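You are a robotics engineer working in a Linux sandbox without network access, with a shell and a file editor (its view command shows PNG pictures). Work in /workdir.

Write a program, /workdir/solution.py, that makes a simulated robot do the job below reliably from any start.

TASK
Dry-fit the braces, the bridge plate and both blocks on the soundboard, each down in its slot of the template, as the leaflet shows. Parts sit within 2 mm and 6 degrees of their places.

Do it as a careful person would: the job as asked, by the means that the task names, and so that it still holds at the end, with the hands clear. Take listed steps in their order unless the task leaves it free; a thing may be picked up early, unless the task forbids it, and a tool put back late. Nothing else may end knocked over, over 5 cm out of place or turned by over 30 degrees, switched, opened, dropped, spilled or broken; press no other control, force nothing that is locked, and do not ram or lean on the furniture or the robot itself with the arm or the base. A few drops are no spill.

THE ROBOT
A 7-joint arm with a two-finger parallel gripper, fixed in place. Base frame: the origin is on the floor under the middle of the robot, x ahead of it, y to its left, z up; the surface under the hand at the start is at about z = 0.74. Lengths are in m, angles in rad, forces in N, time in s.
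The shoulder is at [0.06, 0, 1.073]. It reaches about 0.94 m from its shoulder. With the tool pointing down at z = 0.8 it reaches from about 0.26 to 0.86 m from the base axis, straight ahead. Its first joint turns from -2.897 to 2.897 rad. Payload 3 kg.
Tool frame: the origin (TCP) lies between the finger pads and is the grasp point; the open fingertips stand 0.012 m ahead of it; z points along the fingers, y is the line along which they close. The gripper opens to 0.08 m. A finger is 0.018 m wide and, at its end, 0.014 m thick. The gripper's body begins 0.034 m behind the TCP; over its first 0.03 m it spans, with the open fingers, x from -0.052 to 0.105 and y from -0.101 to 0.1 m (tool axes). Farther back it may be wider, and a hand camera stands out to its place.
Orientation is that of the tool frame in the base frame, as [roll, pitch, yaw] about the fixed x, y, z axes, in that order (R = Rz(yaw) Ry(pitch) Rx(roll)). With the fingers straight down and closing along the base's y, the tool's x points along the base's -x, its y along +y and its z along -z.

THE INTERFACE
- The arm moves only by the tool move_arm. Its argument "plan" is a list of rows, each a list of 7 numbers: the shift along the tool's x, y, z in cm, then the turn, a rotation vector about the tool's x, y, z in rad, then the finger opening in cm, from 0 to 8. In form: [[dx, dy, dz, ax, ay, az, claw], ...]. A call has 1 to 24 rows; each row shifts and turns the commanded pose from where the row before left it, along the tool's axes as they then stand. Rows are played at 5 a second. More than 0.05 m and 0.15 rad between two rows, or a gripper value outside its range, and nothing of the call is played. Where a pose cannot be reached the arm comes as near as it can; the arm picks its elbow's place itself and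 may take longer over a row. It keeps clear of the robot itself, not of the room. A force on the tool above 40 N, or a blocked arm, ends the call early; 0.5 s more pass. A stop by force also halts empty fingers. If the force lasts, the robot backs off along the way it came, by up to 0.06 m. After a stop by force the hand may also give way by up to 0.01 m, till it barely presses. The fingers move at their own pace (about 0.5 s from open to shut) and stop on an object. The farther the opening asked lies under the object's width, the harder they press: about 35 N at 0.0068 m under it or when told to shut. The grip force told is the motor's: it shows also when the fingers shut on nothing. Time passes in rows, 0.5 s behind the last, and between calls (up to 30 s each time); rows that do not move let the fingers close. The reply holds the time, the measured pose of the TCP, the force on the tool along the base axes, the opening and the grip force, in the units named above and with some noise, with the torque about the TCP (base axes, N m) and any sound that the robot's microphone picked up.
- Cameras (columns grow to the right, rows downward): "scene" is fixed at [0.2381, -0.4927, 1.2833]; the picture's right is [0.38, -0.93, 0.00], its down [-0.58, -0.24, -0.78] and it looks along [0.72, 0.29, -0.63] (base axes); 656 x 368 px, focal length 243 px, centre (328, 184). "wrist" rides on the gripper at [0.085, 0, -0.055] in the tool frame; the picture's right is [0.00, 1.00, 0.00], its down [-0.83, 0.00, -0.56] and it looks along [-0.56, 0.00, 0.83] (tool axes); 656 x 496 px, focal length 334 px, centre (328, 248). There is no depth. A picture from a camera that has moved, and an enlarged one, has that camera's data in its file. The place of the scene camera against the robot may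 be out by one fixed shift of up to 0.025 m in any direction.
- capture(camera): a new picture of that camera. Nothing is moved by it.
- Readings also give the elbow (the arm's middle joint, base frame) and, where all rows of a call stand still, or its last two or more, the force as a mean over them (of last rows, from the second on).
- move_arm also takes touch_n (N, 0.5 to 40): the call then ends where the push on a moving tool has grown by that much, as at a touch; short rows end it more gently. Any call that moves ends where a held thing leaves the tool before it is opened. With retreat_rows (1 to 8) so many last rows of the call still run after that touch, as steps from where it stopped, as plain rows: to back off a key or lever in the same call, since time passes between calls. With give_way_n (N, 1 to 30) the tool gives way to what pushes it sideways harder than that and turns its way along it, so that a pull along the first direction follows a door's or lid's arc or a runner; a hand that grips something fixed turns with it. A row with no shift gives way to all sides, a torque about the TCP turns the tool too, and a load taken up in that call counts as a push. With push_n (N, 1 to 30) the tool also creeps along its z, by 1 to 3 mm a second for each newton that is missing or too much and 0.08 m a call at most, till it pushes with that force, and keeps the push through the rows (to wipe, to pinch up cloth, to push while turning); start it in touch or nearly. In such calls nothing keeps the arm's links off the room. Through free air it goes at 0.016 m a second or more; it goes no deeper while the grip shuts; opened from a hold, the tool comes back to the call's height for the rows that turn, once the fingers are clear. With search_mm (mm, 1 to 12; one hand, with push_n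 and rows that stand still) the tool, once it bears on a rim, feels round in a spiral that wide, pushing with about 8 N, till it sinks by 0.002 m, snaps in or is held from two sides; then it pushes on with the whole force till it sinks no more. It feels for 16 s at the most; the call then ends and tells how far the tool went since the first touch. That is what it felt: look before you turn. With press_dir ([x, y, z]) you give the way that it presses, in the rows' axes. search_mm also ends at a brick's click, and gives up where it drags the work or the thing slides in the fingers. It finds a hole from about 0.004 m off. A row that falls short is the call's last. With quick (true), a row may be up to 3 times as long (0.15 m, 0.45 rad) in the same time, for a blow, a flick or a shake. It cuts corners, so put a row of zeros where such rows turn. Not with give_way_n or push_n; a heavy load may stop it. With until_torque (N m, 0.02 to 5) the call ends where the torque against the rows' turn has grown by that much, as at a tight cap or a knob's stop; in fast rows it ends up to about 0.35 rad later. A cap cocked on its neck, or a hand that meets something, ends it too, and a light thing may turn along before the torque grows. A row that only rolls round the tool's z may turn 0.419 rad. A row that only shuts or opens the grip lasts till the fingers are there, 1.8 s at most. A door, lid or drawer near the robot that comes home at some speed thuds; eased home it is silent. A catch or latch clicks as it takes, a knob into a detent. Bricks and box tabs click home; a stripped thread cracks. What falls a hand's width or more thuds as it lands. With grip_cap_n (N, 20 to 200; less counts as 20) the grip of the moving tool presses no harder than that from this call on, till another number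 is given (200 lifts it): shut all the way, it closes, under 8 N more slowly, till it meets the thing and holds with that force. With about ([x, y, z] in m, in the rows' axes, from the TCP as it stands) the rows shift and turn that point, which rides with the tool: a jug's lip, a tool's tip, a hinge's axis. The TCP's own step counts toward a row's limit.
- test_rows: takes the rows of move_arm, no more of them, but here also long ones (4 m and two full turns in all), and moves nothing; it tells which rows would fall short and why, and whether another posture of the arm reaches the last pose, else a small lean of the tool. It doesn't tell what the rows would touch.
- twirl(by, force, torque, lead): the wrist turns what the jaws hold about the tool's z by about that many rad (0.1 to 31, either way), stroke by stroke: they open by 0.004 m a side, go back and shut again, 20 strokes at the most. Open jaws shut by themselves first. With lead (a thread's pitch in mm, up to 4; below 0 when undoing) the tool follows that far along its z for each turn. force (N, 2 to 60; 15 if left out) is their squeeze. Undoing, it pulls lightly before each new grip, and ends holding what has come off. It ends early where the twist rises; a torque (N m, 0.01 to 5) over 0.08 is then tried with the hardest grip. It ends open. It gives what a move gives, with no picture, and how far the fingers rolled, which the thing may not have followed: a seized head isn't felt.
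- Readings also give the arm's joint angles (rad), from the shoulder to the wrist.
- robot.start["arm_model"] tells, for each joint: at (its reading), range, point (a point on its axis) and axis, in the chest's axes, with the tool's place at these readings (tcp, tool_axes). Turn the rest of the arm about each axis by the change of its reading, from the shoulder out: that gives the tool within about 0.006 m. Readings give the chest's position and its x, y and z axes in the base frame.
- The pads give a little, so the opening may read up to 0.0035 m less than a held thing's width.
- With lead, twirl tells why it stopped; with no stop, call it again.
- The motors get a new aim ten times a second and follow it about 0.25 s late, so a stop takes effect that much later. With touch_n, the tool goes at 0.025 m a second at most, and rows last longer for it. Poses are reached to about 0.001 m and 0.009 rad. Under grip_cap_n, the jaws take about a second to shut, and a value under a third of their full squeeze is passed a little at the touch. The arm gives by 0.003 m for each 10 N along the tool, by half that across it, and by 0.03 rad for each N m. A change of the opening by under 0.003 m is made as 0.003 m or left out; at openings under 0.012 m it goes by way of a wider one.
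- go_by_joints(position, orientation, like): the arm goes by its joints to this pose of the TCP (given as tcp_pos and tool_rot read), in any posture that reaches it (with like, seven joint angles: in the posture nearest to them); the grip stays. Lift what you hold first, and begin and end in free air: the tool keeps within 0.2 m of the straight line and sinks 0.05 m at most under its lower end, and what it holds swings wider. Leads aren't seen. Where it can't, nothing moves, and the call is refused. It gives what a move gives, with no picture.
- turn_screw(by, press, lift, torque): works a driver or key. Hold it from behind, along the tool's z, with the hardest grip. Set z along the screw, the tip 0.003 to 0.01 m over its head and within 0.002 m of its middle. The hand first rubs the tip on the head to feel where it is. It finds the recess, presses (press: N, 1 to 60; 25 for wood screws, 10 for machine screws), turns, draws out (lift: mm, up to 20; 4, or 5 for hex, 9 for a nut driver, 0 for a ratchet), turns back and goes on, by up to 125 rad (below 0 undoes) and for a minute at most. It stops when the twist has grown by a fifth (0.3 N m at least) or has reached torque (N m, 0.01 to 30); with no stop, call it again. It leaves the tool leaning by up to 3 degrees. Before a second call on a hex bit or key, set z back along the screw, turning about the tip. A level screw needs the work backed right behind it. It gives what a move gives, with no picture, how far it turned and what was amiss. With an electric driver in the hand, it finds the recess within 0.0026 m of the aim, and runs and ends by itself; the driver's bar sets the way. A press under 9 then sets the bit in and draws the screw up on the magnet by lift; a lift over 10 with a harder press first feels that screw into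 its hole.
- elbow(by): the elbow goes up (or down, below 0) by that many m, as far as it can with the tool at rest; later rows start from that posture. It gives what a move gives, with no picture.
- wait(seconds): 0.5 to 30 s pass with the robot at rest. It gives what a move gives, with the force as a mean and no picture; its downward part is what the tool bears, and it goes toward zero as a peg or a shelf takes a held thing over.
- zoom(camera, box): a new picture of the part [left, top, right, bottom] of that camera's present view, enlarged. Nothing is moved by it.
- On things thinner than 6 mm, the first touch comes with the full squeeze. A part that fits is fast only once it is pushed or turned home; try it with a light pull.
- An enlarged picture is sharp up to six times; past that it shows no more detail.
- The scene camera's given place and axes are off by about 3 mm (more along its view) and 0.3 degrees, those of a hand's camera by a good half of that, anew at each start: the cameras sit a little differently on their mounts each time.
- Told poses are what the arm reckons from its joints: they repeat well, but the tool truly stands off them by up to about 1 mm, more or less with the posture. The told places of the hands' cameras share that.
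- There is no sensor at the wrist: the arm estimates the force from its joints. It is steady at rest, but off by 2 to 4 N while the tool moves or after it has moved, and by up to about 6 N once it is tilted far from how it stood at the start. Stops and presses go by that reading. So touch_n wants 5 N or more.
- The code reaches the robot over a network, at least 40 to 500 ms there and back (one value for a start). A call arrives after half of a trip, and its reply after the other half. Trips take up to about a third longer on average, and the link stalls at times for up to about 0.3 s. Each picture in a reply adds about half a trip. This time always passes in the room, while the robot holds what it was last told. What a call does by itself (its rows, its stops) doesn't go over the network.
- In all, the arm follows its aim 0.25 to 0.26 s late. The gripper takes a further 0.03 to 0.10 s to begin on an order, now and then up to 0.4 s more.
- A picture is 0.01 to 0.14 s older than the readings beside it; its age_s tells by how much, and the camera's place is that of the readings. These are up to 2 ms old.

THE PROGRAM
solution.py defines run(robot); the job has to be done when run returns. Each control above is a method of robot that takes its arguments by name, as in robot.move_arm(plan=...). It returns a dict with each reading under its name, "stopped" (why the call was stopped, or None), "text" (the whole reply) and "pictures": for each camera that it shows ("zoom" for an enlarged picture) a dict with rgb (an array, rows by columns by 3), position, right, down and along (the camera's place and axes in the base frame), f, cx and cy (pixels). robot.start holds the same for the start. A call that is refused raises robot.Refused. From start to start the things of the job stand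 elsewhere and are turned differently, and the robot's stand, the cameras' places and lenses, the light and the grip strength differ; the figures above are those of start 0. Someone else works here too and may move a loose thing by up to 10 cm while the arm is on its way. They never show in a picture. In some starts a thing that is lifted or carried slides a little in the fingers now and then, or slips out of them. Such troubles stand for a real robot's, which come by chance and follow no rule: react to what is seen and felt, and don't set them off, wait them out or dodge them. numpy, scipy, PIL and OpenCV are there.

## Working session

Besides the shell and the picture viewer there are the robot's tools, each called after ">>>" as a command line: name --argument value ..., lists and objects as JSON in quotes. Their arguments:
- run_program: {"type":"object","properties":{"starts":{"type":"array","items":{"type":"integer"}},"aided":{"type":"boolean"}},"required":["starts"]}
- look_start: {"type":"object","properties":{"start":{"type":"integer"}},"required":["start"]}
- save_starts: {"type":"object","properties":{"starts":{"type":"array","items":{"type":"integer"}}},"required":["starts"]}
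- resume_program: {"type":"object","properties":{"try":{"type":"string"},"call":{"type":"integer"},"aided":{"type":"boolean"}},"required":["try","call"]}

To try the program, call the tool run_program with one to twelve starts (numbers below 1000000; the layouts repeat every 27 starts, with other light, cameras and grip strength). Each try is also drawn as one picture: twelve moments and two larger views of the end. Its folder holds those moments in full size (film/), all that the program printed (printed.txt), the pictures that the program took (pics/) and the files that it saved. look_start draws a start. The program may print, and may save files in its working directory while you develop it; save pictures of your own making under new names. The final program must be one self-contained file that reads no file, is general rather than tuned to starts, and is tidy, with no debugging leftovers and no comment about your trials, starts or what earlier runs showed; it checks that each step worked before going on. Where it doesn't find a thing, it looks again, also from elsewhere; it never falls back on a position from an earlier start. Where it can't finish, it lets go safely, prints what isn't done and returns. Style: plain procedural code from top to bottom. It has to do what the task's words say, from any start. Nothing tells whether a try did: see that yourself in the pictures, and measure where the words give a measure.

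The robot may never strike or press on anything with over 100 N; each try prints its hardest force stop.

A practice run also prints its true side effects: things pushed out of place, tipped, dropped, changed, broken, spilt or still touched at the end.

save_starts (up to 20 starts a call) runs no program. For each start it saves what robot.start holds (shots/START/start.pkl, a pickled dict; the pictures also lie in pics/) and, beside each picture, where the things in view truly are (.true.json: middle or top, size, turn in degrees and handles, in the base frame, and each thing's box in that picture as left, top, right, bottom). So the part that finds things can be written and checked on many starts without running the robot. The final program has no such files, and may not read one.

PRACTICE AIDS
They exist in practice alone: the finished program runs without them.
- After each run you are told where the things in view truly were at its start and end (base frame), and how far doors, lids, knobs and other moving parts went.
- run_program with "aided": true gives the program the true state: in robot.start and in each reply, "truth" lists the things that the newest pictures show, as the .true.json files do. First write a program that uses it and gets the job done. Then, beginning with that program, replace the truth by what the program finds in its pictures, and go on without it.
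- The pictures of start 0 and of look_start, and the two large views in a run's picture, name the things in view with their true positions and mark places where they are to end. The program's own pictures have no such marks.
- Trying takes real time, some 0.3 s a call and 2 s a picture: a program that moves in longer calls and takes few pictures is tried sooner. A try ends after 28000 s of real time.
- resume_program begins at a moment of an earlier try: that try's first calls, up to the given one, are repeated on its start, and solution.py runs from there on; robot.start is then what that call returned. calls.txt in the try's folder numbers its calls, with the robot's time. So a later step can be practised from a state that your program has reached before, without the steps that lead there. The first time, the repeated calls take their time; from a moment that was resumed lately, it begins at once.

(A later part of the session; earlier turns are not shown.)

```bash
cd /workdir; cat src/g_plan.py src/h_hand.py
```

```text
# ---------------------------------------------------------------- choosing grasps

def grasp(part, hold, squeezed, width, opening, fits, cost):
    """A way to grip a part. hold is the tool's pose in the frame of the part, which has the pose squeezed once
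    it is gripped; fits tells whether it can go into its slot like that."""
    return SimpleNamespace(part=part, hold=hold, squeezed=squeezed, stance=stance_of(squeezed @ hold), goal=None,
                           width=width * MM, opening=opening * MM, fits=fits, cost=cost)


def tip_heights(part, on_rest, tight, lean, skew, endways):
    """How far over a part's underside the lowest point of the fingertips may be, in mm."""
    height, steep = SIZES[part.kind][2], abs(lean) < 0.2
    if part.kind == "bridge plate":
        return [tips for tips in [-0.3] * int(steep) + [-3, -6] * on_rest if not skew or tips + 18 * abs(np.sin(lean)) < 1.5]
    if "block" in part.kind:
        return [height - 28] if abs(skew) < 0.5 else []
    if endways:
        return [] if skew else [1.5]
    if part.stray or LYING in part.kind or not steep:
        return [2]
    return [4.8] + [height - 7] * (tight and height > 12)


def grasps(part, on_rest, spare):
    """The ways to grip a part with so many mm to spare between the fingers. A skew grip turns it as it closes."""
    length, width, _ = SIZES[part.kind]
    block, plate, ready = "block" in part.kind, part.kind == "bridge plate", not part.stray and LYING not in part.kind
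    most = 42 if plate else 19 if block else length / 2 - 0.7 * min(45, 0.255 * length)
    offsets = np.linspace(-most, most, 5 if block else 2 * int(min(most / 3, 12)) + 1)
    places = [(s, yaw, width) for s in offsets for yaw in (0, 180)] + [(0, yaw, length) for yaw in (90, -90) if length < 70]
    skews = np.array((0, -12, 12, -24, 24) if plate else (0, -20, 20, -40, 40) if length < 70 else (0,)) * DEG
    for (s, yaw, held), lean, skew in product(places, LEANS, skews):
        endways = held != width
        # On its rest the plate has to turn about a point near its middle, or it would tip off.
        pivot = 0.3 * s if on_rest else s
        squeezed = part.pose @ frame((pivot * MM, 0, 0), (0, 0, skew)) @ frame((-pivot * MM, 0, 0))
        opening = held / np.cos(skew) + (19 + 2 * abs(s - pivot)) * abs(np.tan(skew)) + spare
        for tips in tip_heights(part, on_rest, spare < 8, lean, skew, endways):
            hold = tool_pose(np.r_[s * MM, 0, (tips + 9 * abs(np.sin(lean))) * MM, yaw * DEG, lean]) @ frame((0, 0, -TIP))
            fits = ready and abs(lean) < 0.2 and (block or not endways) and not (plate and (skew or tips < -1))
            cost = abs(lean) / 0.15 + abs(skew) / 0.08 + abs(s) / (0.25 * length) + 2 * endways + min(tips, 0) / 6
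            yield grasp(part, hold, squeezed, held, opening, fits, cost + 8 - spare)


def righting_grasps(part, spare):
    """The ways to grip a toppled block at a slant near one end, so that the hand can turn it upright."""
    length, width, height = SIZES[part.kind]
    for pose, way, lean in product((part.pose, part.pose @ frame((0, 0, height * MM), (0, np.pi, 0))), (1, -1), (45, 40)):
        hold = tool_pose(np.r_[0, way * (width / 2 - 16.5) * MM, (height - 10) * MM, way * 90 * DEG, lean * DEG])
        if (pose @ hold)[2, 2] < -0.5:
            yield grasp(part, hold, pose, length, length + 2 * spare, False, (45 - lean) / 5 + 8 - spare)


def hand_gaps(job, stances, opening, part):
    """How near the hand comes to the fixed things and to each other part, in each stance."""
    tools, riders = [tool_pose(s) for s in stances], hand_boxes(opening)
    bench, board, *others = fixed_boxes(job)
    tips, rest = riders[:2], riders[2:]
    fixed = gaps(tools, rest, [bench, board] + others).min(1)
    beside_board = body(part)[:, 2].min() < job.board[2, 3] - 5 * MM
    fixed = np.minimum(fixed, gaps(tools, tips, others + [board] * bool(beside_board)).min(1))
    near = [p for p in job.parts if p is not part and np.linalg.norm(p.pose[:2, 3] - part.pose[:2, 3]) < 0.35]
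    return fixed, gaps(tools, riders, [part_box(p.kind, p.pose) for p in near] + [bench])[:, :-1], near


def squeeze_cost(gap):
    return np.where(gap > 1.5 * MM, np.maximum(0, 7 * MM - gap) / MM, np.inf)


def pick_options(job, part):
    """All grasps of a part that the arm reaches, with their costs and the parts that are in their way."""
    on_rest = job.riser is None and bool(part.pose[2, 3] - job.board[2, 3] + BOARD > RISER - 2 * MM) and not part.stray
    found = []
    for spare in (8, 4.5):
        options = righting_grasps(part, spare) if part.pose[2, 2] < 0.3 else grasps(part, on_rest, spare)
        options = [o for o in options
                   if o.opening <= 0.08 and in_reach(job, o.stance) and in_reach(job, raised(o.stance, HOVER))]
        for opening in {o.opening for o in options}:
            group = [o for o in options if o.opening == opening]
            fixed, loose, near = hand_gaps(job, [o.stance for o in group], opening, part)
            for option, to_fixed, to_loose in zip(group, fixed, loose):
                option.blockers = [p for p, gap in zip(near, to_loose) if gap <= 1.5 * MM]
                option.cost += squeeze_cost(min([to_fixed, *to_loose[to_loose > 1.5 * MM]]))
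                option.cost += 4 * sum(np.allclose(option.stance, s, 0, 0.012) for s in job.failed)
        found += [o for o in options if np.isfinite(o.cost)]
        if any(o.cost < 4 and not o.blockers for o in found):
            break
    return sorted(found, key=lambda o: o.cost)


def slot_goals(job, slot):
    """The poses that a slot's part may end in."""
    pose = job.board @ slot_pose(slot)
    one_way = slot[0] == "bridge plate" or "cross" in slot[0]
    return [pose] if one_way else [pose, pose @ frame(turn=(0, 0, np.pi))]


def plan_fitting(job, options, slot):
    """Give each grasp the goal to which it can take its part straight away, if any, and add the cost of that."""
    extra = np.full(len(options), np.inf)
    for goal in slot_goals(job, slot):
        stances = [stance_of(goal @ option.hold) for option in options]
        usable = [i for i, stance in enumerate(stances) if options[i].fits and in_reach(job, stance)
                  and apply(inverse(options[i].hold), corners(slot[0]))[:, 0].max() < IN_VIEW]
        for width in {options[i].width for i in usable}:
            group = [i for i in usable if options[i].width == width][:80]
            ghost = Part(slot[0], goal)
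            fixed, loose, _ = hand_gaps(job, [stances[i] for i in group], width + 6 * MM, ghost)
            for i, gap in zip(group, np.column_stack([fixed, loose]).min(1)):
                cost = squeeze_cost(gap + MM) + abs(stances[i][3] - options[i].stance[3]) / 3
                if cost < extra[i]:
                    extra[i], options[i].goal = cost, goal
    for option, cost in zip(options, extra):
        option.cost += cost if option.goal is not None else 30 if slot[0] == "bridge plate" else 12


def parking_places(job, part, hold, opening):
    """Free places on the bench for a part that is held like this, the best first."""
    places, shape, others = [], corners(part.kind), obstacles(job, part)[1:]
    low, high = np.array(PARKING).T * MM
    for x, y, turn in product(np.arange(low[0], high[0], 0.03), np.arange(low[1], high[1], 0.04), range(0, 360, 45)):
        pose = frame((x, y, -BOARD), (0, 0, turn * DEG))
        outline, pose = apply(pose, shape)[:, :2], job.board @ pose
        stance = stance_of(pose @ hold)
        if (np.all((outline > low) & (outline < high)) and 0.5 < np.hypot(*pose[:2, 3]) < 0.79
                and in_reach(job, stance) and in_reach(job, raised(stance, HOVER))):
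            places.append(pose)
    if not places:
        return []
    room = gaps(places, [part_box(part.kind, np.eye(4))], others).min(1)
    hand = gaps([p @ hold for p in places], hand_boxes(opening), others).min(1)
    away = np.array([np.linalg.norm(p[:2, 3] - part.pose[:2, 3]) for p in places])
    turned = np.array([abs(stance_of(p @ hold)[3] - stance_of(part.pose @ hold)[3]) for p in places])
    score = np.minimum(room, 0.04 + SIZES[part.kind][2] * MM) - 0.03 * away - 0.004 * turned
    return [places[i] for i in np.argsort(-score) if room[i] > 15 * MM and hand[i] > 10 * MM][:12]


# ---------------------------------------------------------------- picking and placing

def holding(job, width):
    return -4 * MM < job.opening - width < 3 * MM


def touch_down(job, stance, past):
    """Go down to a stance and a little past it, till something is touched, and ease off."""
    move(job, [raised(stance, -past)], MM, touch_n=8)
    move(job, [raised(stance, job.tool[2, 3] - stance[2] + MM)])


def pick(job, option):
    """Go down from above a part, grip it and lift it."""
    part, stance = option.part, option.stance
    job.claw = float(option.opening)
    if move(job, [raised(stance, 20 * MM)], 10 * MM, touch_n=8):
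        move(job, [stance], 2 * MM, touch_n=8)
    if job.tool[2, 3] < stance[2] + 3 * MM:
        set_claw(job, 0)
        if not option.fits and option.width / 2 < job.opening < option.opening - 4 * MM:
            option.width = job.opening
        if holding(job, option.width):
            job.held, job.grip = part, inverse(job.tool) @ option.squeezed
            if part.kind == "bridge plate" and job.riser is None and not part.stray:
                job.riser = part.pose
            return move(job, [raised(stance, 25 * MM)], 8 * MM) and holding(job, option.width)
    return False


def let_go(job, width):
    """Open the fingers a little and rise straight up."""
    if job.held:
        job.held.pose = job.tool @ job.grip
    job.held = None
    set_claw(job, min(0.08, max(width, job.opening) + 6 * MM))
    move(job, [raised(job.stance, 45 * MM)], 10 * MM)


def locate_held(job, pic):
    """Measure how the part lies in the fingers. Tells whether it still lies as it was gripped."""
    kind, expected = job.held.kind, job.tool @ job.grip
    hidden = cover(pic, [body(p) for p in job.parts if p is not job.held], 1)
    pose, share, agree = fit_part(pic, kind, expected, hidden, IN_HAND, [4 * MM, 2 * MM, MM, MM])
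    debug("held", inverse(expected) @ pose, share, agree, end_signs(pic, kind, pose, hidden))
    job.grip = inverse(job.tool) @ pose
    ends = "block" in kind or end_signs(pic, kind, pose, hidden).min() >= 0
    return agree > 0.7 and ends and np.linalg.norm(pose[:3, 3] - expected[:3, 3]) < 3 * MM


def seen_board(job, pic):
    """The board's pose as this picture shows it."""
    bodies = [apply(job.tool @ job.grip, corners(p.kind)) if p is job.held else body(p) for p in job.parts]
    hidden = cover(pic, bodies, 1)
    board, count = fit_template(pic, job.board, hidden, [MM] * 3 + [0.002] * 3, [2.5 * MM, 1.5 * MM, MM])
    debug("board", inverse(job.board) @ board, count)
    return board


def feel_in(job, stance):
    """Press lightly and feel round till the held part has dropped into its slot."""
    for enough in (0.2 * MM, 1.6 * MM):
        if job.tool[2, 3] - stance[2] > enough and job.opening > 3 * MM:
            reply = job.robot.move_arm(plan=[[0] * 7] * 3, push_n=12, search_mm=3)
            if not reply["stopped"]:
                # The arm is still sprung against the slot; a stop at a touch takes that off.
                reply = job.robot.move_arm(plan=[[0, 0, 0.1, 0, 0, 0, 0]] * 8, touch_n=2)
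            note(job, reply)
            take_stand(job)
            debug("feel", (job.tool[:3, 3] - stance[:3]).round(4) / MM)


def insert(job, option):
    """Bring the held part over its slot, aim it by sight, lower it into the slot and let go.

    The plate is no thicker than the template: the fingertips stop on that, and the plate drops the rest.
    """
    part, in_board = option.part, inverse(job.board) @ option.goal
    plate = part.kind == "bridge plate"
    for allowed in (5.5 * MM if plate else 2.5 * MM, 6.5 * MM):
        if not (travel(job, raised(stance_of(option.goal @ inverse(job.grip)), 19 * MM)) and holding(job, option.width)):
            return False
        pic = snap(job)
        if not locate_held(job, pic):
            return False
        goal = seen_board(job, pic) @ in_board
        stance = stance_of(goal @ inverse(job.grip))
        move(job, [raised(stance, 16 * MM)], 1.5 * MM)
        touch_down(job, stance, 2 * MM)
        debug("down", inverse(goal) @ job.tool @ job.grip)
        if not plate:
            feel_in(job, stance)
        if job.tool[2, 3] - stance[2] < allowed and holding(job, option.width):
            let_go(job, option.width)
            part.pose = option.goal
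            return True
    return False


def park(job, option):
    """Set the held part down on a free place of the bench."""
    part, hold = option.part, inverse(job.grip)
    for place in parking_places(job, part, hold, option.opening):
        stance = stance_of(place @ hold)
        way = find_way(job, raised(stance, 15 * MM))
        if way:
            if not (holding(job, option.width) and move(job, way) and holding(job, option.width)):
                return False
            touch_down(job, stance, 10 * MM)
            held = holding(job, option.width)
            let_go(job, option.width)
            part.pose, part.stray = place, False
            return held
    return False


def give_up_hold(job, option):
    """Free the hand after a failed step: whatever it still holds is first lowered till it rests."""
    if job.held and job.opening > 3 * MM and not park(job, option) and job.held and job.opening > 3 * MM:
        touch_down(job, job.stance, job.stance[2] - job.board[2, 3] + BOARD)
    let_go(job, option.width)


def sits_in_slot(job, pic, part):
    """Whether a picture shows a part down in its slot; None if it shows too little of it."""
    goal = seen_board(job, pic) @ inverse(job.board) @ part.pose
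    hidden = cover(pic, [body(p) for p in job.parts if p is not part], 1)
    pose, share, agree = fit_part(pic, part.kind, goal, hidden, RESTING, [6 * MM, 4 * MM, 2 * MM, MM], 2.5 * MM)
    off = np.linalg.norm(apply(pose, corners(part.kind)) - apply(goal, corners(part.kind)), axis=1).max()
    debug("seated", part, inverse(goal) @ pose, off / MM, share, agree)
    return None if share < 0.3 else bool(agree > 0.6 and off < 2 * MM)


def side_view(job, part, tilt=40, turn=0):
    """A picture of a part from across its length."""
    length, _, height = np.array(SIZES[part.kind]) * MM
    across = wrap(2 * heading(part.pose) + 100 * DEG) / 2 + 40 * DEG
    return look_at(job, apply(part.pose, (0, 0, height / 2)), 0.15 + 0.25 * length + height, across + turn, tilt * DEG)


def settle(job, part, slot):
    """If a part lies at its slot, see whether it is down in it. The plate is pressed home if it isn't."""
    pose, kind = part.pose, part.kind
    for goal in slot_goals(job, slot) * (kind in (slot[0], family(slot[0]))):
        apart = min(np.abs(apply(pose @ frame(turn=(0, 0, turn)), corners(kind)) - apply(goal, corners(kind))).max()
                    for turn in (0, np.pi)[:1 + (kind != "bridge plate")])
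        if apart < 6 * MM:
            part.kind, part.pose = slot[0], goal
            if kind == "bridge plate":
                stance = fingertip_stance(apply(goal, (0, 0, TEMPLATE)), heading(goal) + 90 * DEG, 0)
                if press(job, part, stance, np.zeros(5)):
                    feel_in(job, stance)
                    move(job, [raised(job.stance, 45 * MM)], 10 * MM)
            if sits_in_slot(job, side_view(job, part), part):
                part.slot, part.stray = slot, False
                return True
            part.kind, part.pose = kind, pose
            break
    return False


# ---------------------------------------------------------------- shifting what can't be gripped

def fingertip_stance(point, yaw, lean):
    """The stance in which the lowest edge of the shut fingertips lies on a point."""
    return stance_of(tool_pose(np.r_[point, yaw, lean]) @ frame((-np.sign(lean) * 9 * MM, 0, -TIP)))


def press(job, part, stance, shift):
    """Set the shut fingertips on a part, if the hand has room there and for a shift from there."""
    stances = [stance + share * shift for share in (0, 0.5, 1)]
    fixed, loose, _ = hand_gaps(job, stances, 0, part)
    if min(fixed.min(), loose.min(initial=1)) < 2 * MM or not all(in_reach(job, s) for s in stances):
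        return False
    job.claw = 0
    return travel(job, raised(stance, 15 * MM)) and not move(job, [raised(stance, -10 * MM)], MM, touch_n=6)


def stroke(job, part, stance, shift):
    """Press the shut fingertips on a part and draw them along. Tells whether that was done."""
    if not press(job, part, stance, shift):
        return False
    pressed = raised(stance, job.tool[2, 3] - stance[2] - 1.5 * MM)
    move(job, [pressed, pressed + shift], 2 * MM)
    move(job, [raised(job.stance, 45 * MM)], 10 * MM)
    return True


def roll_up(job, part):
    """Stand a lying brace up: press on it near its underside and draw it over that edge."""
    _, width, height = np.array(SIZES[part.kind]) * MM
    shift = np.r_[part.pose[:2, 1] * 20 * MM, 0, 0, 0]
    if gaps([frame(shift[:3]) @ part.pose], [part_box(part.kind, np.eye(4))], obstacles(job, part)[1:]).min() < 5 * MM:
        return False
    point = apply(part.pose, (0, width / 2 - 2.5 * MM, height))
    return any(stroke(job, part, fingertip_stance(point, heading(part.pose) + way * 90 * DEG, way * 12 * DEG), shift)
               for way in (1, -1))


def drag_clear(job, part):
    """Draw a part away from the fixed things that keep the hand from gripping it."""
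    own, others, fixed = [part_box(part.kind, np.eye(4))], obstacles(job, part)[1:], fixed_boxes(job)[1:]
    needed = np.array([0.02 + min(2 * half[2], 0.1) for _, half in fixed])
    allowed, shifts = np.minimum(gaps([part.pose], own, others)[0] - 0.5 * MM, 3 * MM), []
    for distance, way in product((15, 30, 50, 80), np.arange(16) * np.pi / 8):
        shift = np.array([np.cos(way), np.sin(way), 0, 0, 0]) * distance * MM
        path = [frame(share * shift[:3]) @ part.pose for share in np.linspace(0.1, 1, 10)]
        if np.all(gaps(path, own, others) > allowed):
            room = min(1, (gaps(path[-1:], own, fixed) / needed).min())
            shifts.append((room - 5 * max(0, np.hypot(*path[-1][:2, 3]) - 0.75) - 0.5 * distance * MM, shift))
    # A long brace is pressed on one of its low ends, where it doesn't tip over.
    length, _, height = SIZES[part.kind]
    x, z = (length / 2 - 5, 6) if length > 100 and "plate" not in part.kind else (length / 8, height)
    for _, shift in sorted(shifts, key=lambda s: -s[0])[:6]:
        for lean, end, yaw in product((0, 20, -20), (-1, 1), range(0, 360, 45)):
            if stroke(job, part, fingertip_stance(apply(part.pose, (end * x * MM, 0, z * MM)), yaw * DEG, lean * DEG), shift):
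                return
```

```bash
cd /workdir; cat src/i_job.py src/f_cal.py; cat dev/x_debug.py dev/x_resume.py dev/x_exp.py dev/a.py
```

```text
# ---------------------------------------------------------------- the job

def candidates(job, kind):
    """The loose parts that are, or may be, of a kind."""
    return [p for p in job.parts if p.slot is None and p.kind in (kind, family(kind))]


def missing(job):
    """The kinds of which fewer parts are known than the template takes."""
    found, wanted = [family(p.kind) for p in job.parts], [family(slot[0]) for slot in SLOTS]
    return [kind for kind in dict.fromkeys(wanted) if found.count(kind) < wanted.count(kind)]


def survey_view(job, view):
    x, y, distance, yaw, tilt = view
    point = apply(job.board, (x * MM, y * MM, -BOARD))
    return look_at(job, point, distance * MM, heading(job.board) + yaw * DEG, tilt * DEG)


def survey(job, kinds):
    """Look over the bench, from one place after another, till every part of these kinds is known."""
    for view in SURVEY:
        if set(kinds) & set(missing(job)):
            update_parts(job, survey_view(job, view))


def read_notch(job, part):
    """Look at a cross brace from the side to tell which of the two it is and where its notch lies."""
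    for tilt, turn in ((35, 0), (48, 0), (40, np.pi)):
        pic = side_view(job, part, tilt, turn)
        update_parts(job, pic)
        for other in candidates(job, "cross brace"):
            sight = apply(inverse(other.pose), pic.camera[:3, 3])
            found = notch_side(pic, other) if other.seen is pic and abs(sight[1]) > 0.4 * sight[2] else None
            if found:
                other.kind, other.pose = found[0], other.pose @ frame(turn=(0, 0, np.pi * (found[1] < 0)))
        if part.kind != "cross brace" or part not in job.parts:
            return


def first_grasp(job, options, waiting):
    """The best of these grasps or, if parts are in its way, the first grasp that clears them away."""
    tried = []
    for option in sorted(options, key=lambda o: o.cost + 14 * len(o.blockers)):
        if not option.blockers:
            return option
        if len(waiting) < 2 and option.blockers not in tried and not any(p.slot or p in waiting for p in option.blockers):
            tried.append(option.blockers)
            clearing = [first_grasp(job, pick_options(job, p), waiting + [option.part]) for p in option.blockers]
            if all(clearing):
                return min(clearing, key=lambda o: o.cost)
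    return None


def find_stray(job, kind, spot):
    """Look for a part that may lie anywhere and any way round: first about a spot, then all over."""
    close, best = max(0.17, SIZES[kind][0] * MM), (None, 0.3)
    for view in [None] + BOARD_VIEWS[:1] + SURVEY:
        pic = survey_view(job, view) if view else look_at(job, spot, 0.28, np.arctan2(spot[1], spot[0]), 0)
        known = list(job.parts)
        update_parts(job, pic)
        # What seems to be the part is looked at again, from straight above.
        job.parts = [p for p in job.parts if p in known or p.kind != kind]
        for middle, *_ in stray_patches(job, pic, kind, spot)[:3]:
            found = fit_stray(job, look_at(job, middle, close, np.arctan2(middle[1], middle[0]), 0), kind, middle)
            best = max(best, found, key=lambda f: f[1])
            if best[1] > 0.6:
                return best[0]
        if view and best[0]:
            break
    return best[0]


def recover(job, kind, spot, slot):
    """Find a part that isn't where it should be, and see to it that it stands on the bench again or in the slot."""
    for attempt in range(8):
        part = find_stray(job, kind, spot) if job.time < TIME_LIMIT else None
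        if part is None:
            debug("not found")
            return
        debug("found", part.kind, inverse(job.board) @ part.pose, part.stray)
        job.parts.append(part)
        if (not part.stray and LYING not in part.kind) or settle(job, part, slot):
            return
        if LYING in part.kind and "block" in part.kind:
            part.kind, part.pose = kind, part.pose @ lying_frame(part.kind)
        if part.stray or LYING not in part.kind or not roll_up(job, part):
            option = first_grasp(job, pick_options(job, part), []) if attempt % 3 < 2 else None
            if option is None:
                drag_clear(job, part)
            else:
                job.claw = float(option.opening)
                if not (travel(job, raised(option.stance, HOVER)) and pick(job, option) and park(job, option)):
                    job.failed.append(option.stance)
                    give_up_hold(job, option)
        spot = part.pose[:3, 3]
        job.parts.remove(part)


def next_move(job, slot, parts, facing=None):
    """The grasp to make next: one that takes a part to the slot, or else one that makes this possible."""
    options = [option for part in parts for option in pick_options(job, part)]
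    plan_fitting(job, options, slot)
    for option in options:
        option.cost += 5 * (facing is not None and abs(option.stance[3] - facing) > 1)
    return first_grasp(job, options, [])


def approach(job, slot, option):
    """Go above the part that is to be gripped, check it by sight and settle the grasp. None if it isn't there."""
    for _ in range(4):
        part, above = option.part, raised(option.stance, HOVER)
        job.claw = float(option.opening)
        if not travel(job, above):
            return option, False
        pic = snap(job)
        update_parts(job, pic)
        if part.seen is not pic:
            debug("not confirmed")
            return option, False
        better = next_move(job, slot, [part] if part.kind == slot[0] else candidates(job, slot[0]), above[3])
        if better is None:
            return option, False
        option, change = better, raised(better.stance, HOVER) - above
        if option.part is part and np.linalg.norm(change[3:]) < 0.45:
            return option, np.linalg.norm(change[:3]) < 15 * MM or travel(job, above + change)
        debug("replanned")
    return option, False


def loose_parts(job, slot):
    """The loose parts that belong in a slot; they are looked for if none is known."""
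    kind = slot[0]
    if not candidates(job, kind):
        survey(job, [family(kind)])
    if not candidates(job, kind):
        recover(job, family(kind), job.board[:3, 3], slot)
    for part in candidates(job, kind):
        if part.kind == "cross brace" and part in job.parts:
            read_notch(job, part)
    return [p for p in candidates(job, kind) if p.kind == kind]


def look_again(job, part, slot):
    """Forget where a part was taken to be, and find it anew."""
    job.parts = [p for p in job.parts if p is not part]
    if family(part.kind) in missing(job):
        recover(job, family(part.kind), part.pose[:3, 3], slot)


def attempt_slot(job, slot):
    """Make one move toward filling a slot: fit its part, or clear the way for that."""
    parts = loose_parts(job, slot)
    option = next_move(job, slot, parts)
    if option is None:
        debug("no plan")
        for part in parts[:1]:
            drag_clear(job, part)
            look_again(job, part, slot)
        if not parts:
            job.parts = [p for p in job.parts if p.slot or family(p.kind) != family(slot[0])]
        return
    debug("plan", option.part.kind, option.hold, option.cost, option.goal is not None)
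    straighten_arm(job)
    option, ready = approach(job, slot, option)
    part = option.part
    if ready and pick(job, option) and (park if option.goal is None else insert)(job, option):
        if option.goal is None:
            return
        if sits_in_slot(job, side_view(job, part), part):
            part.slot = slot
            return
    elif ready:
        debug("TROUBLE", job.opening / MM)
        give_up_hold(job, option)
    job.failed.append(option.stance)
    look_again(job, part, slot)


def filled(job, slot):
    return any(p.slot is slot for p in job.parts)


def fill(job, slot):
    """Put the right part into a slot. Tells whether it sits there."""
    for _ in range(ATTEMPTS):
        if not filled(job, slot) and job.time < TIME_LIMIT:
            attempt_slot(job, slot)
    return filled(job, slot)


def run(robot):
    job = new_job(robot)
    if not (find_board(job) and calibrate(job)):
        print("Nothing is fitted: the template was not found.")
        return
    survey(job, missing(job))
    for slot in SLOTS:
        debug("slot", slot)
        if not fill(job, slot):
            debug("FAILED")
    debug("slot", ("end",))
    for view in BOARD_VIEWS:
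        pic = survey_view(job, view)
        for part in job.parts:
            if part.slot:
                sits_in_slot(job, pic, part)


# ---------------------------------------------------------------- getting ready

def find_board(job):
    """Find the template: in the first picture, or else from high above other places."""
    pic = develop(job, job.robot.start["pictures"]["wrist"])
    for y in (0, -0.25, 0.25, None):
        board, score = match_soundboard(pic, np.array([0.6, 0, 0.74 + BOARD]), 0.35, np.arange(60) * 6 * DEG, 6 * MM)
        board, score = match_soundboard(pic, board[:3, 3], 0.02, heading(board) + np.arange(-5, 6) * DEG, 2 * MM)
        board, count = fit_template(pic, board, ~pic.free, [5 * MM] * 3 + [0.005, 0.005, 0.02], [3 * MM, 2 * MM, MM, MM])
        if score > 0.6 and count > 300:
            job.board = frame(board[:3, 3], (0, 0, heading(board)))
            return True
        if y is not None:
            move(job, [view_stance(np.array([0.6, y, 0.74]), 0.4, 0, 0.4)])
            pic = snap(job)
    return False


def calibrate(job):
    """Feel the template's height, then find the camera's mounting error and the light's colour."""
    spot = np.r_[apply(job.board, (0, 35 * MM, TEMPLATE + TIP)), heading(job.board), 0]
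    straighten_arm(job)
    job.claw = 0
    if not (travel(job, raised(spot, 30 * MM)) and move(job, [raised(spot, 10 * MM)], 5 * MM, touch_n=6)):
        return False
    if move(job, [raised(spot, -12 * MM)], MM, touch_n=5):
        return False
    note(job, job.robot.wait(seconds=0.5))
    job.board[2, 3] = job.tool[2, 3] - TIP - TEMPLATE
    move(job, [raised(job.stance, 40 * MM)])

    views, bench = [], []
    around = np.array([(x, y, -BOARD) for x in np.arange(-0.35, 0.15, 0.01) for y in np.arange(-0.5, 0.5, 0.01)
                       if x < -0.19 or abs(y) > 0.28])
    for yaw in (90, 0, -90):
        pic = look_at(job, job.board[:3, 3], 0.2, heading(job.board) + yaw * DEG, CAMERA_TILT)
        board, count = fit_template(pic, job.board, ~pic.free, [5 * MM] * 3 + [0.01] * 3, [4 * MM, 3 * MM, 2 * MM, MM, MM])
        if count > 300:
            views.append((pic.told, inverse(pic.camera) @ board))
        pixels = project(pic, apply(job.board, around))
        bench.extend(sample(pic.rgb, pixels)[sample(pic.free, pixels) > 0.99])
    if len(views) < 2:
        return False
    marks = np.array([(x, y, 0) for x in (-0.06, 0.06) for y in (-0.06, 0.06)])

    def misfit(x):
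        places = apply(job.board @ frame((*x[6:8], 0), (0, 0, x[8])), marks)
        errors = [apply(told @ frame(x[:3], x[3:6]) @ seen, marks) - places for told, seen in views]
        return np.r_[np.ravel(errors) / (0.5 * MM), x[:3] / (3 * MM), x[3:6] / 0.004]

    x = least_squares(misfit, np.zeros(9)).x
    job.mount, job.board = frame(x[:3], x[3:6]), job.board @ frame((*x[6:8], 0), (0, 0, x[8]))
    job.white = np.float32(1 / np.median(bench / (np.mean(bench, 1, keepdims=True) + 1e-3), 0))
    return True


def new_job(robot):
    job = SimpleNamespace(robot=robot, mount=np.eye(4), white=np.ones(3, np.float32), parts=[], held=None, grip=None,
                          board=None, riser=None, claw=0.08, failed=[])
    note(job, robot.start)
    take_stand(job)
    job.shoulder = np.add(robot.start["chest position"], robot.start["arm_model"]["point"][1])
    return job


def debug(*items):
    out = []
    for it in items:
        if isinstance(it, np.ndarray) and it.shape == (4, 4):
            out.append("[%s | %s]" % (" ".join("%.1f" % v for v in it[:3, 3] * 1000), " ".join("%.1f" % v for v in Rotation.from_matrix(it[:3, :3]).as_rotvec() / DEG)))
        elif isinstance(it, Part):
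            near = sorted(_truth[0] or [], key=lambda t: np.linalg.norm(np.array(t["centre"])[:2] - it.pose[:2, 3]))[:1]
            out.append(it.kind[:6] + "".join(" T(%s %s z%.0f/%.0f t%s)" % (t["name"][:4], np.int32(np.round(apply(inverse(it.pose), t["centre"])[:2] * 1000)), t["foot_top_z"][0] * 1000 - 761, t["foot_top_z"][1] * 1000 - 761 - SIZES[it.kind][2], t.get("tilt")) for t in near if "foot_top_z" in t))
        elif isinstance(it, float):
            out.append("%.2f" % it)
        else:
            out.append(str(it))
    _out(" ".join(out))


import pickle, copy, time, traceback
_t0 = time.time()
_snap, _log, _calls, _file, _truth = snap, [], [0], [], [None]
def _out(text):
    if _file:
        _file[0].write(text + "\n"); _file[0].flush()
    else:
        print(text)
def snap(job):
    pic = _snap(job)
    _log.append(dict(call=_calls[0], told=pic.told, tool=job.tool, opening=job.opening, mount=job.mount, white=job.white, board=job.board, riser=job.riser, grip=job.grip, truth=_truth[0],
                     aim=job.aim, stance=job.stance, claw=job.claw,
                     parts=[{**{k: v for k, v in vars(p).items() if k != "seen"}, "held": p is job.held} for p in job.parts]))
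    pickle.dump(_log, open("log.pkl", "wb"))
    _out("  pic %d" % (len(_log) - 1))
    return pic


class _Proxy:
    def __init__(self, robot):
        self._robot = robot
    def __getattr__(self, name):
        what = getattr(self._robot, name)
        if name in ("start", "Refused"):
            return what
        def call(**kw):
            if _calls[0] > 900 or time.time() - _t0 > 3000:
                raise RuntimeError("dev limit")
            r = what(**kw)
            _calls[0] += 1
            if name != "capture":
                extra = {k: v for k, v in kw.items() if k != "plan"}
                _out("    #%d t=%.1f %s %d %s -> %s op=%.1f g=%.0f F=%s q=%s e=%s %s %s" % (_calls[0], r["t"], name[:4], len(kw.get("plan", [])), extra or "", np.round(np.array(r["tcp_pos"]) * 1000, 1), r["opening"] * 1000, r["grip_force"], np.round(r["force"], 0), np.round(r["joint angles"], 1), np.int32(np.array(r["elbow"]) * 100), "STOP " + r["stopped"][:75] if r["stopped"] else "",
                     " ".join("SOUND " + l for l in r["text"].splitlines() if "sound" in l.lower() or "heard" in l.lower())))
                if r["stopped"] and "as much as was asked" not in r["stopped"]:
                    _out("STOP<%s>" % r["stopped"][15:60])
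            else:
                _truth[0] = r.get("truth")
            return r
        return call

_run = run
def run(robot):
    _file.append(open("log.txt", "w"))
    t = time.process_time()
    try:
        _run(_Proxy(robot))
    except Exception:
        _out("CRASH " + traceback.format_exc())
        print("CRASH")
    _out("cpu %.0f s" % (time.process_time() - t))

def restore(robot, run, i):
    L = pickle.load(open(f"/workdir/runs/{run}/log.pkl", "rb"))[i]
    _file.append(open("log.txt", "w"))
    job = SimpleNamespace(**L)
    job.robot = _Proxy(robot)
    job.parts = [Part(**{k: v for k, v in p.items() if k != "held"}) for p in L["parts"]]
    for p in job.parts: p.slot = p.slot and SLOTS[SLOTS.index(p.slot)]
    job.held = next((p for p, q in zip(job.parts, L["parts"]) if q["held"]), None)
    job.shoulder = np.array([0.06, 0, 1.073])
    job.joints = robot.start["joint angles"]; job.time = 0; job.failed = []
    return job

def run(robot):
    job = restore(robot, "027_start0", 22)
    note(job, robot.start)
    recover(job, "short tone bar", np.array([0.55, 0.475, 0.74]), SLOTS[4])
    debug(fill(job, SLOTS[4]))
from h import *
import sol
job,pic=replay('027_start0',22); job.failed=[]
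part=Part('short tone bar',job.board@frame((-0.1146,0.5598,-0.021),(0,0,151.7*DEG))); job.parts.append(part)
def fake(job,part,stance,shift):
    stances = [stance + share * shift for share in (0, 0.5, 1)]
    fixed, loose, _ = hand_gaps(job, stances, 0, part)
    global n; n+=1
    if n<18: print(stance*[1000,1000,1000,57.3,57.3],shift[:2]*1000,fixed*1000,loose.min(initial=1),[in_reach(job,s) for s in stances], find_way(job,raised(stance,.015)) is not None)
    return False
n=0; sol.stroke=fake
drag_clear(job,part); print(n)
```

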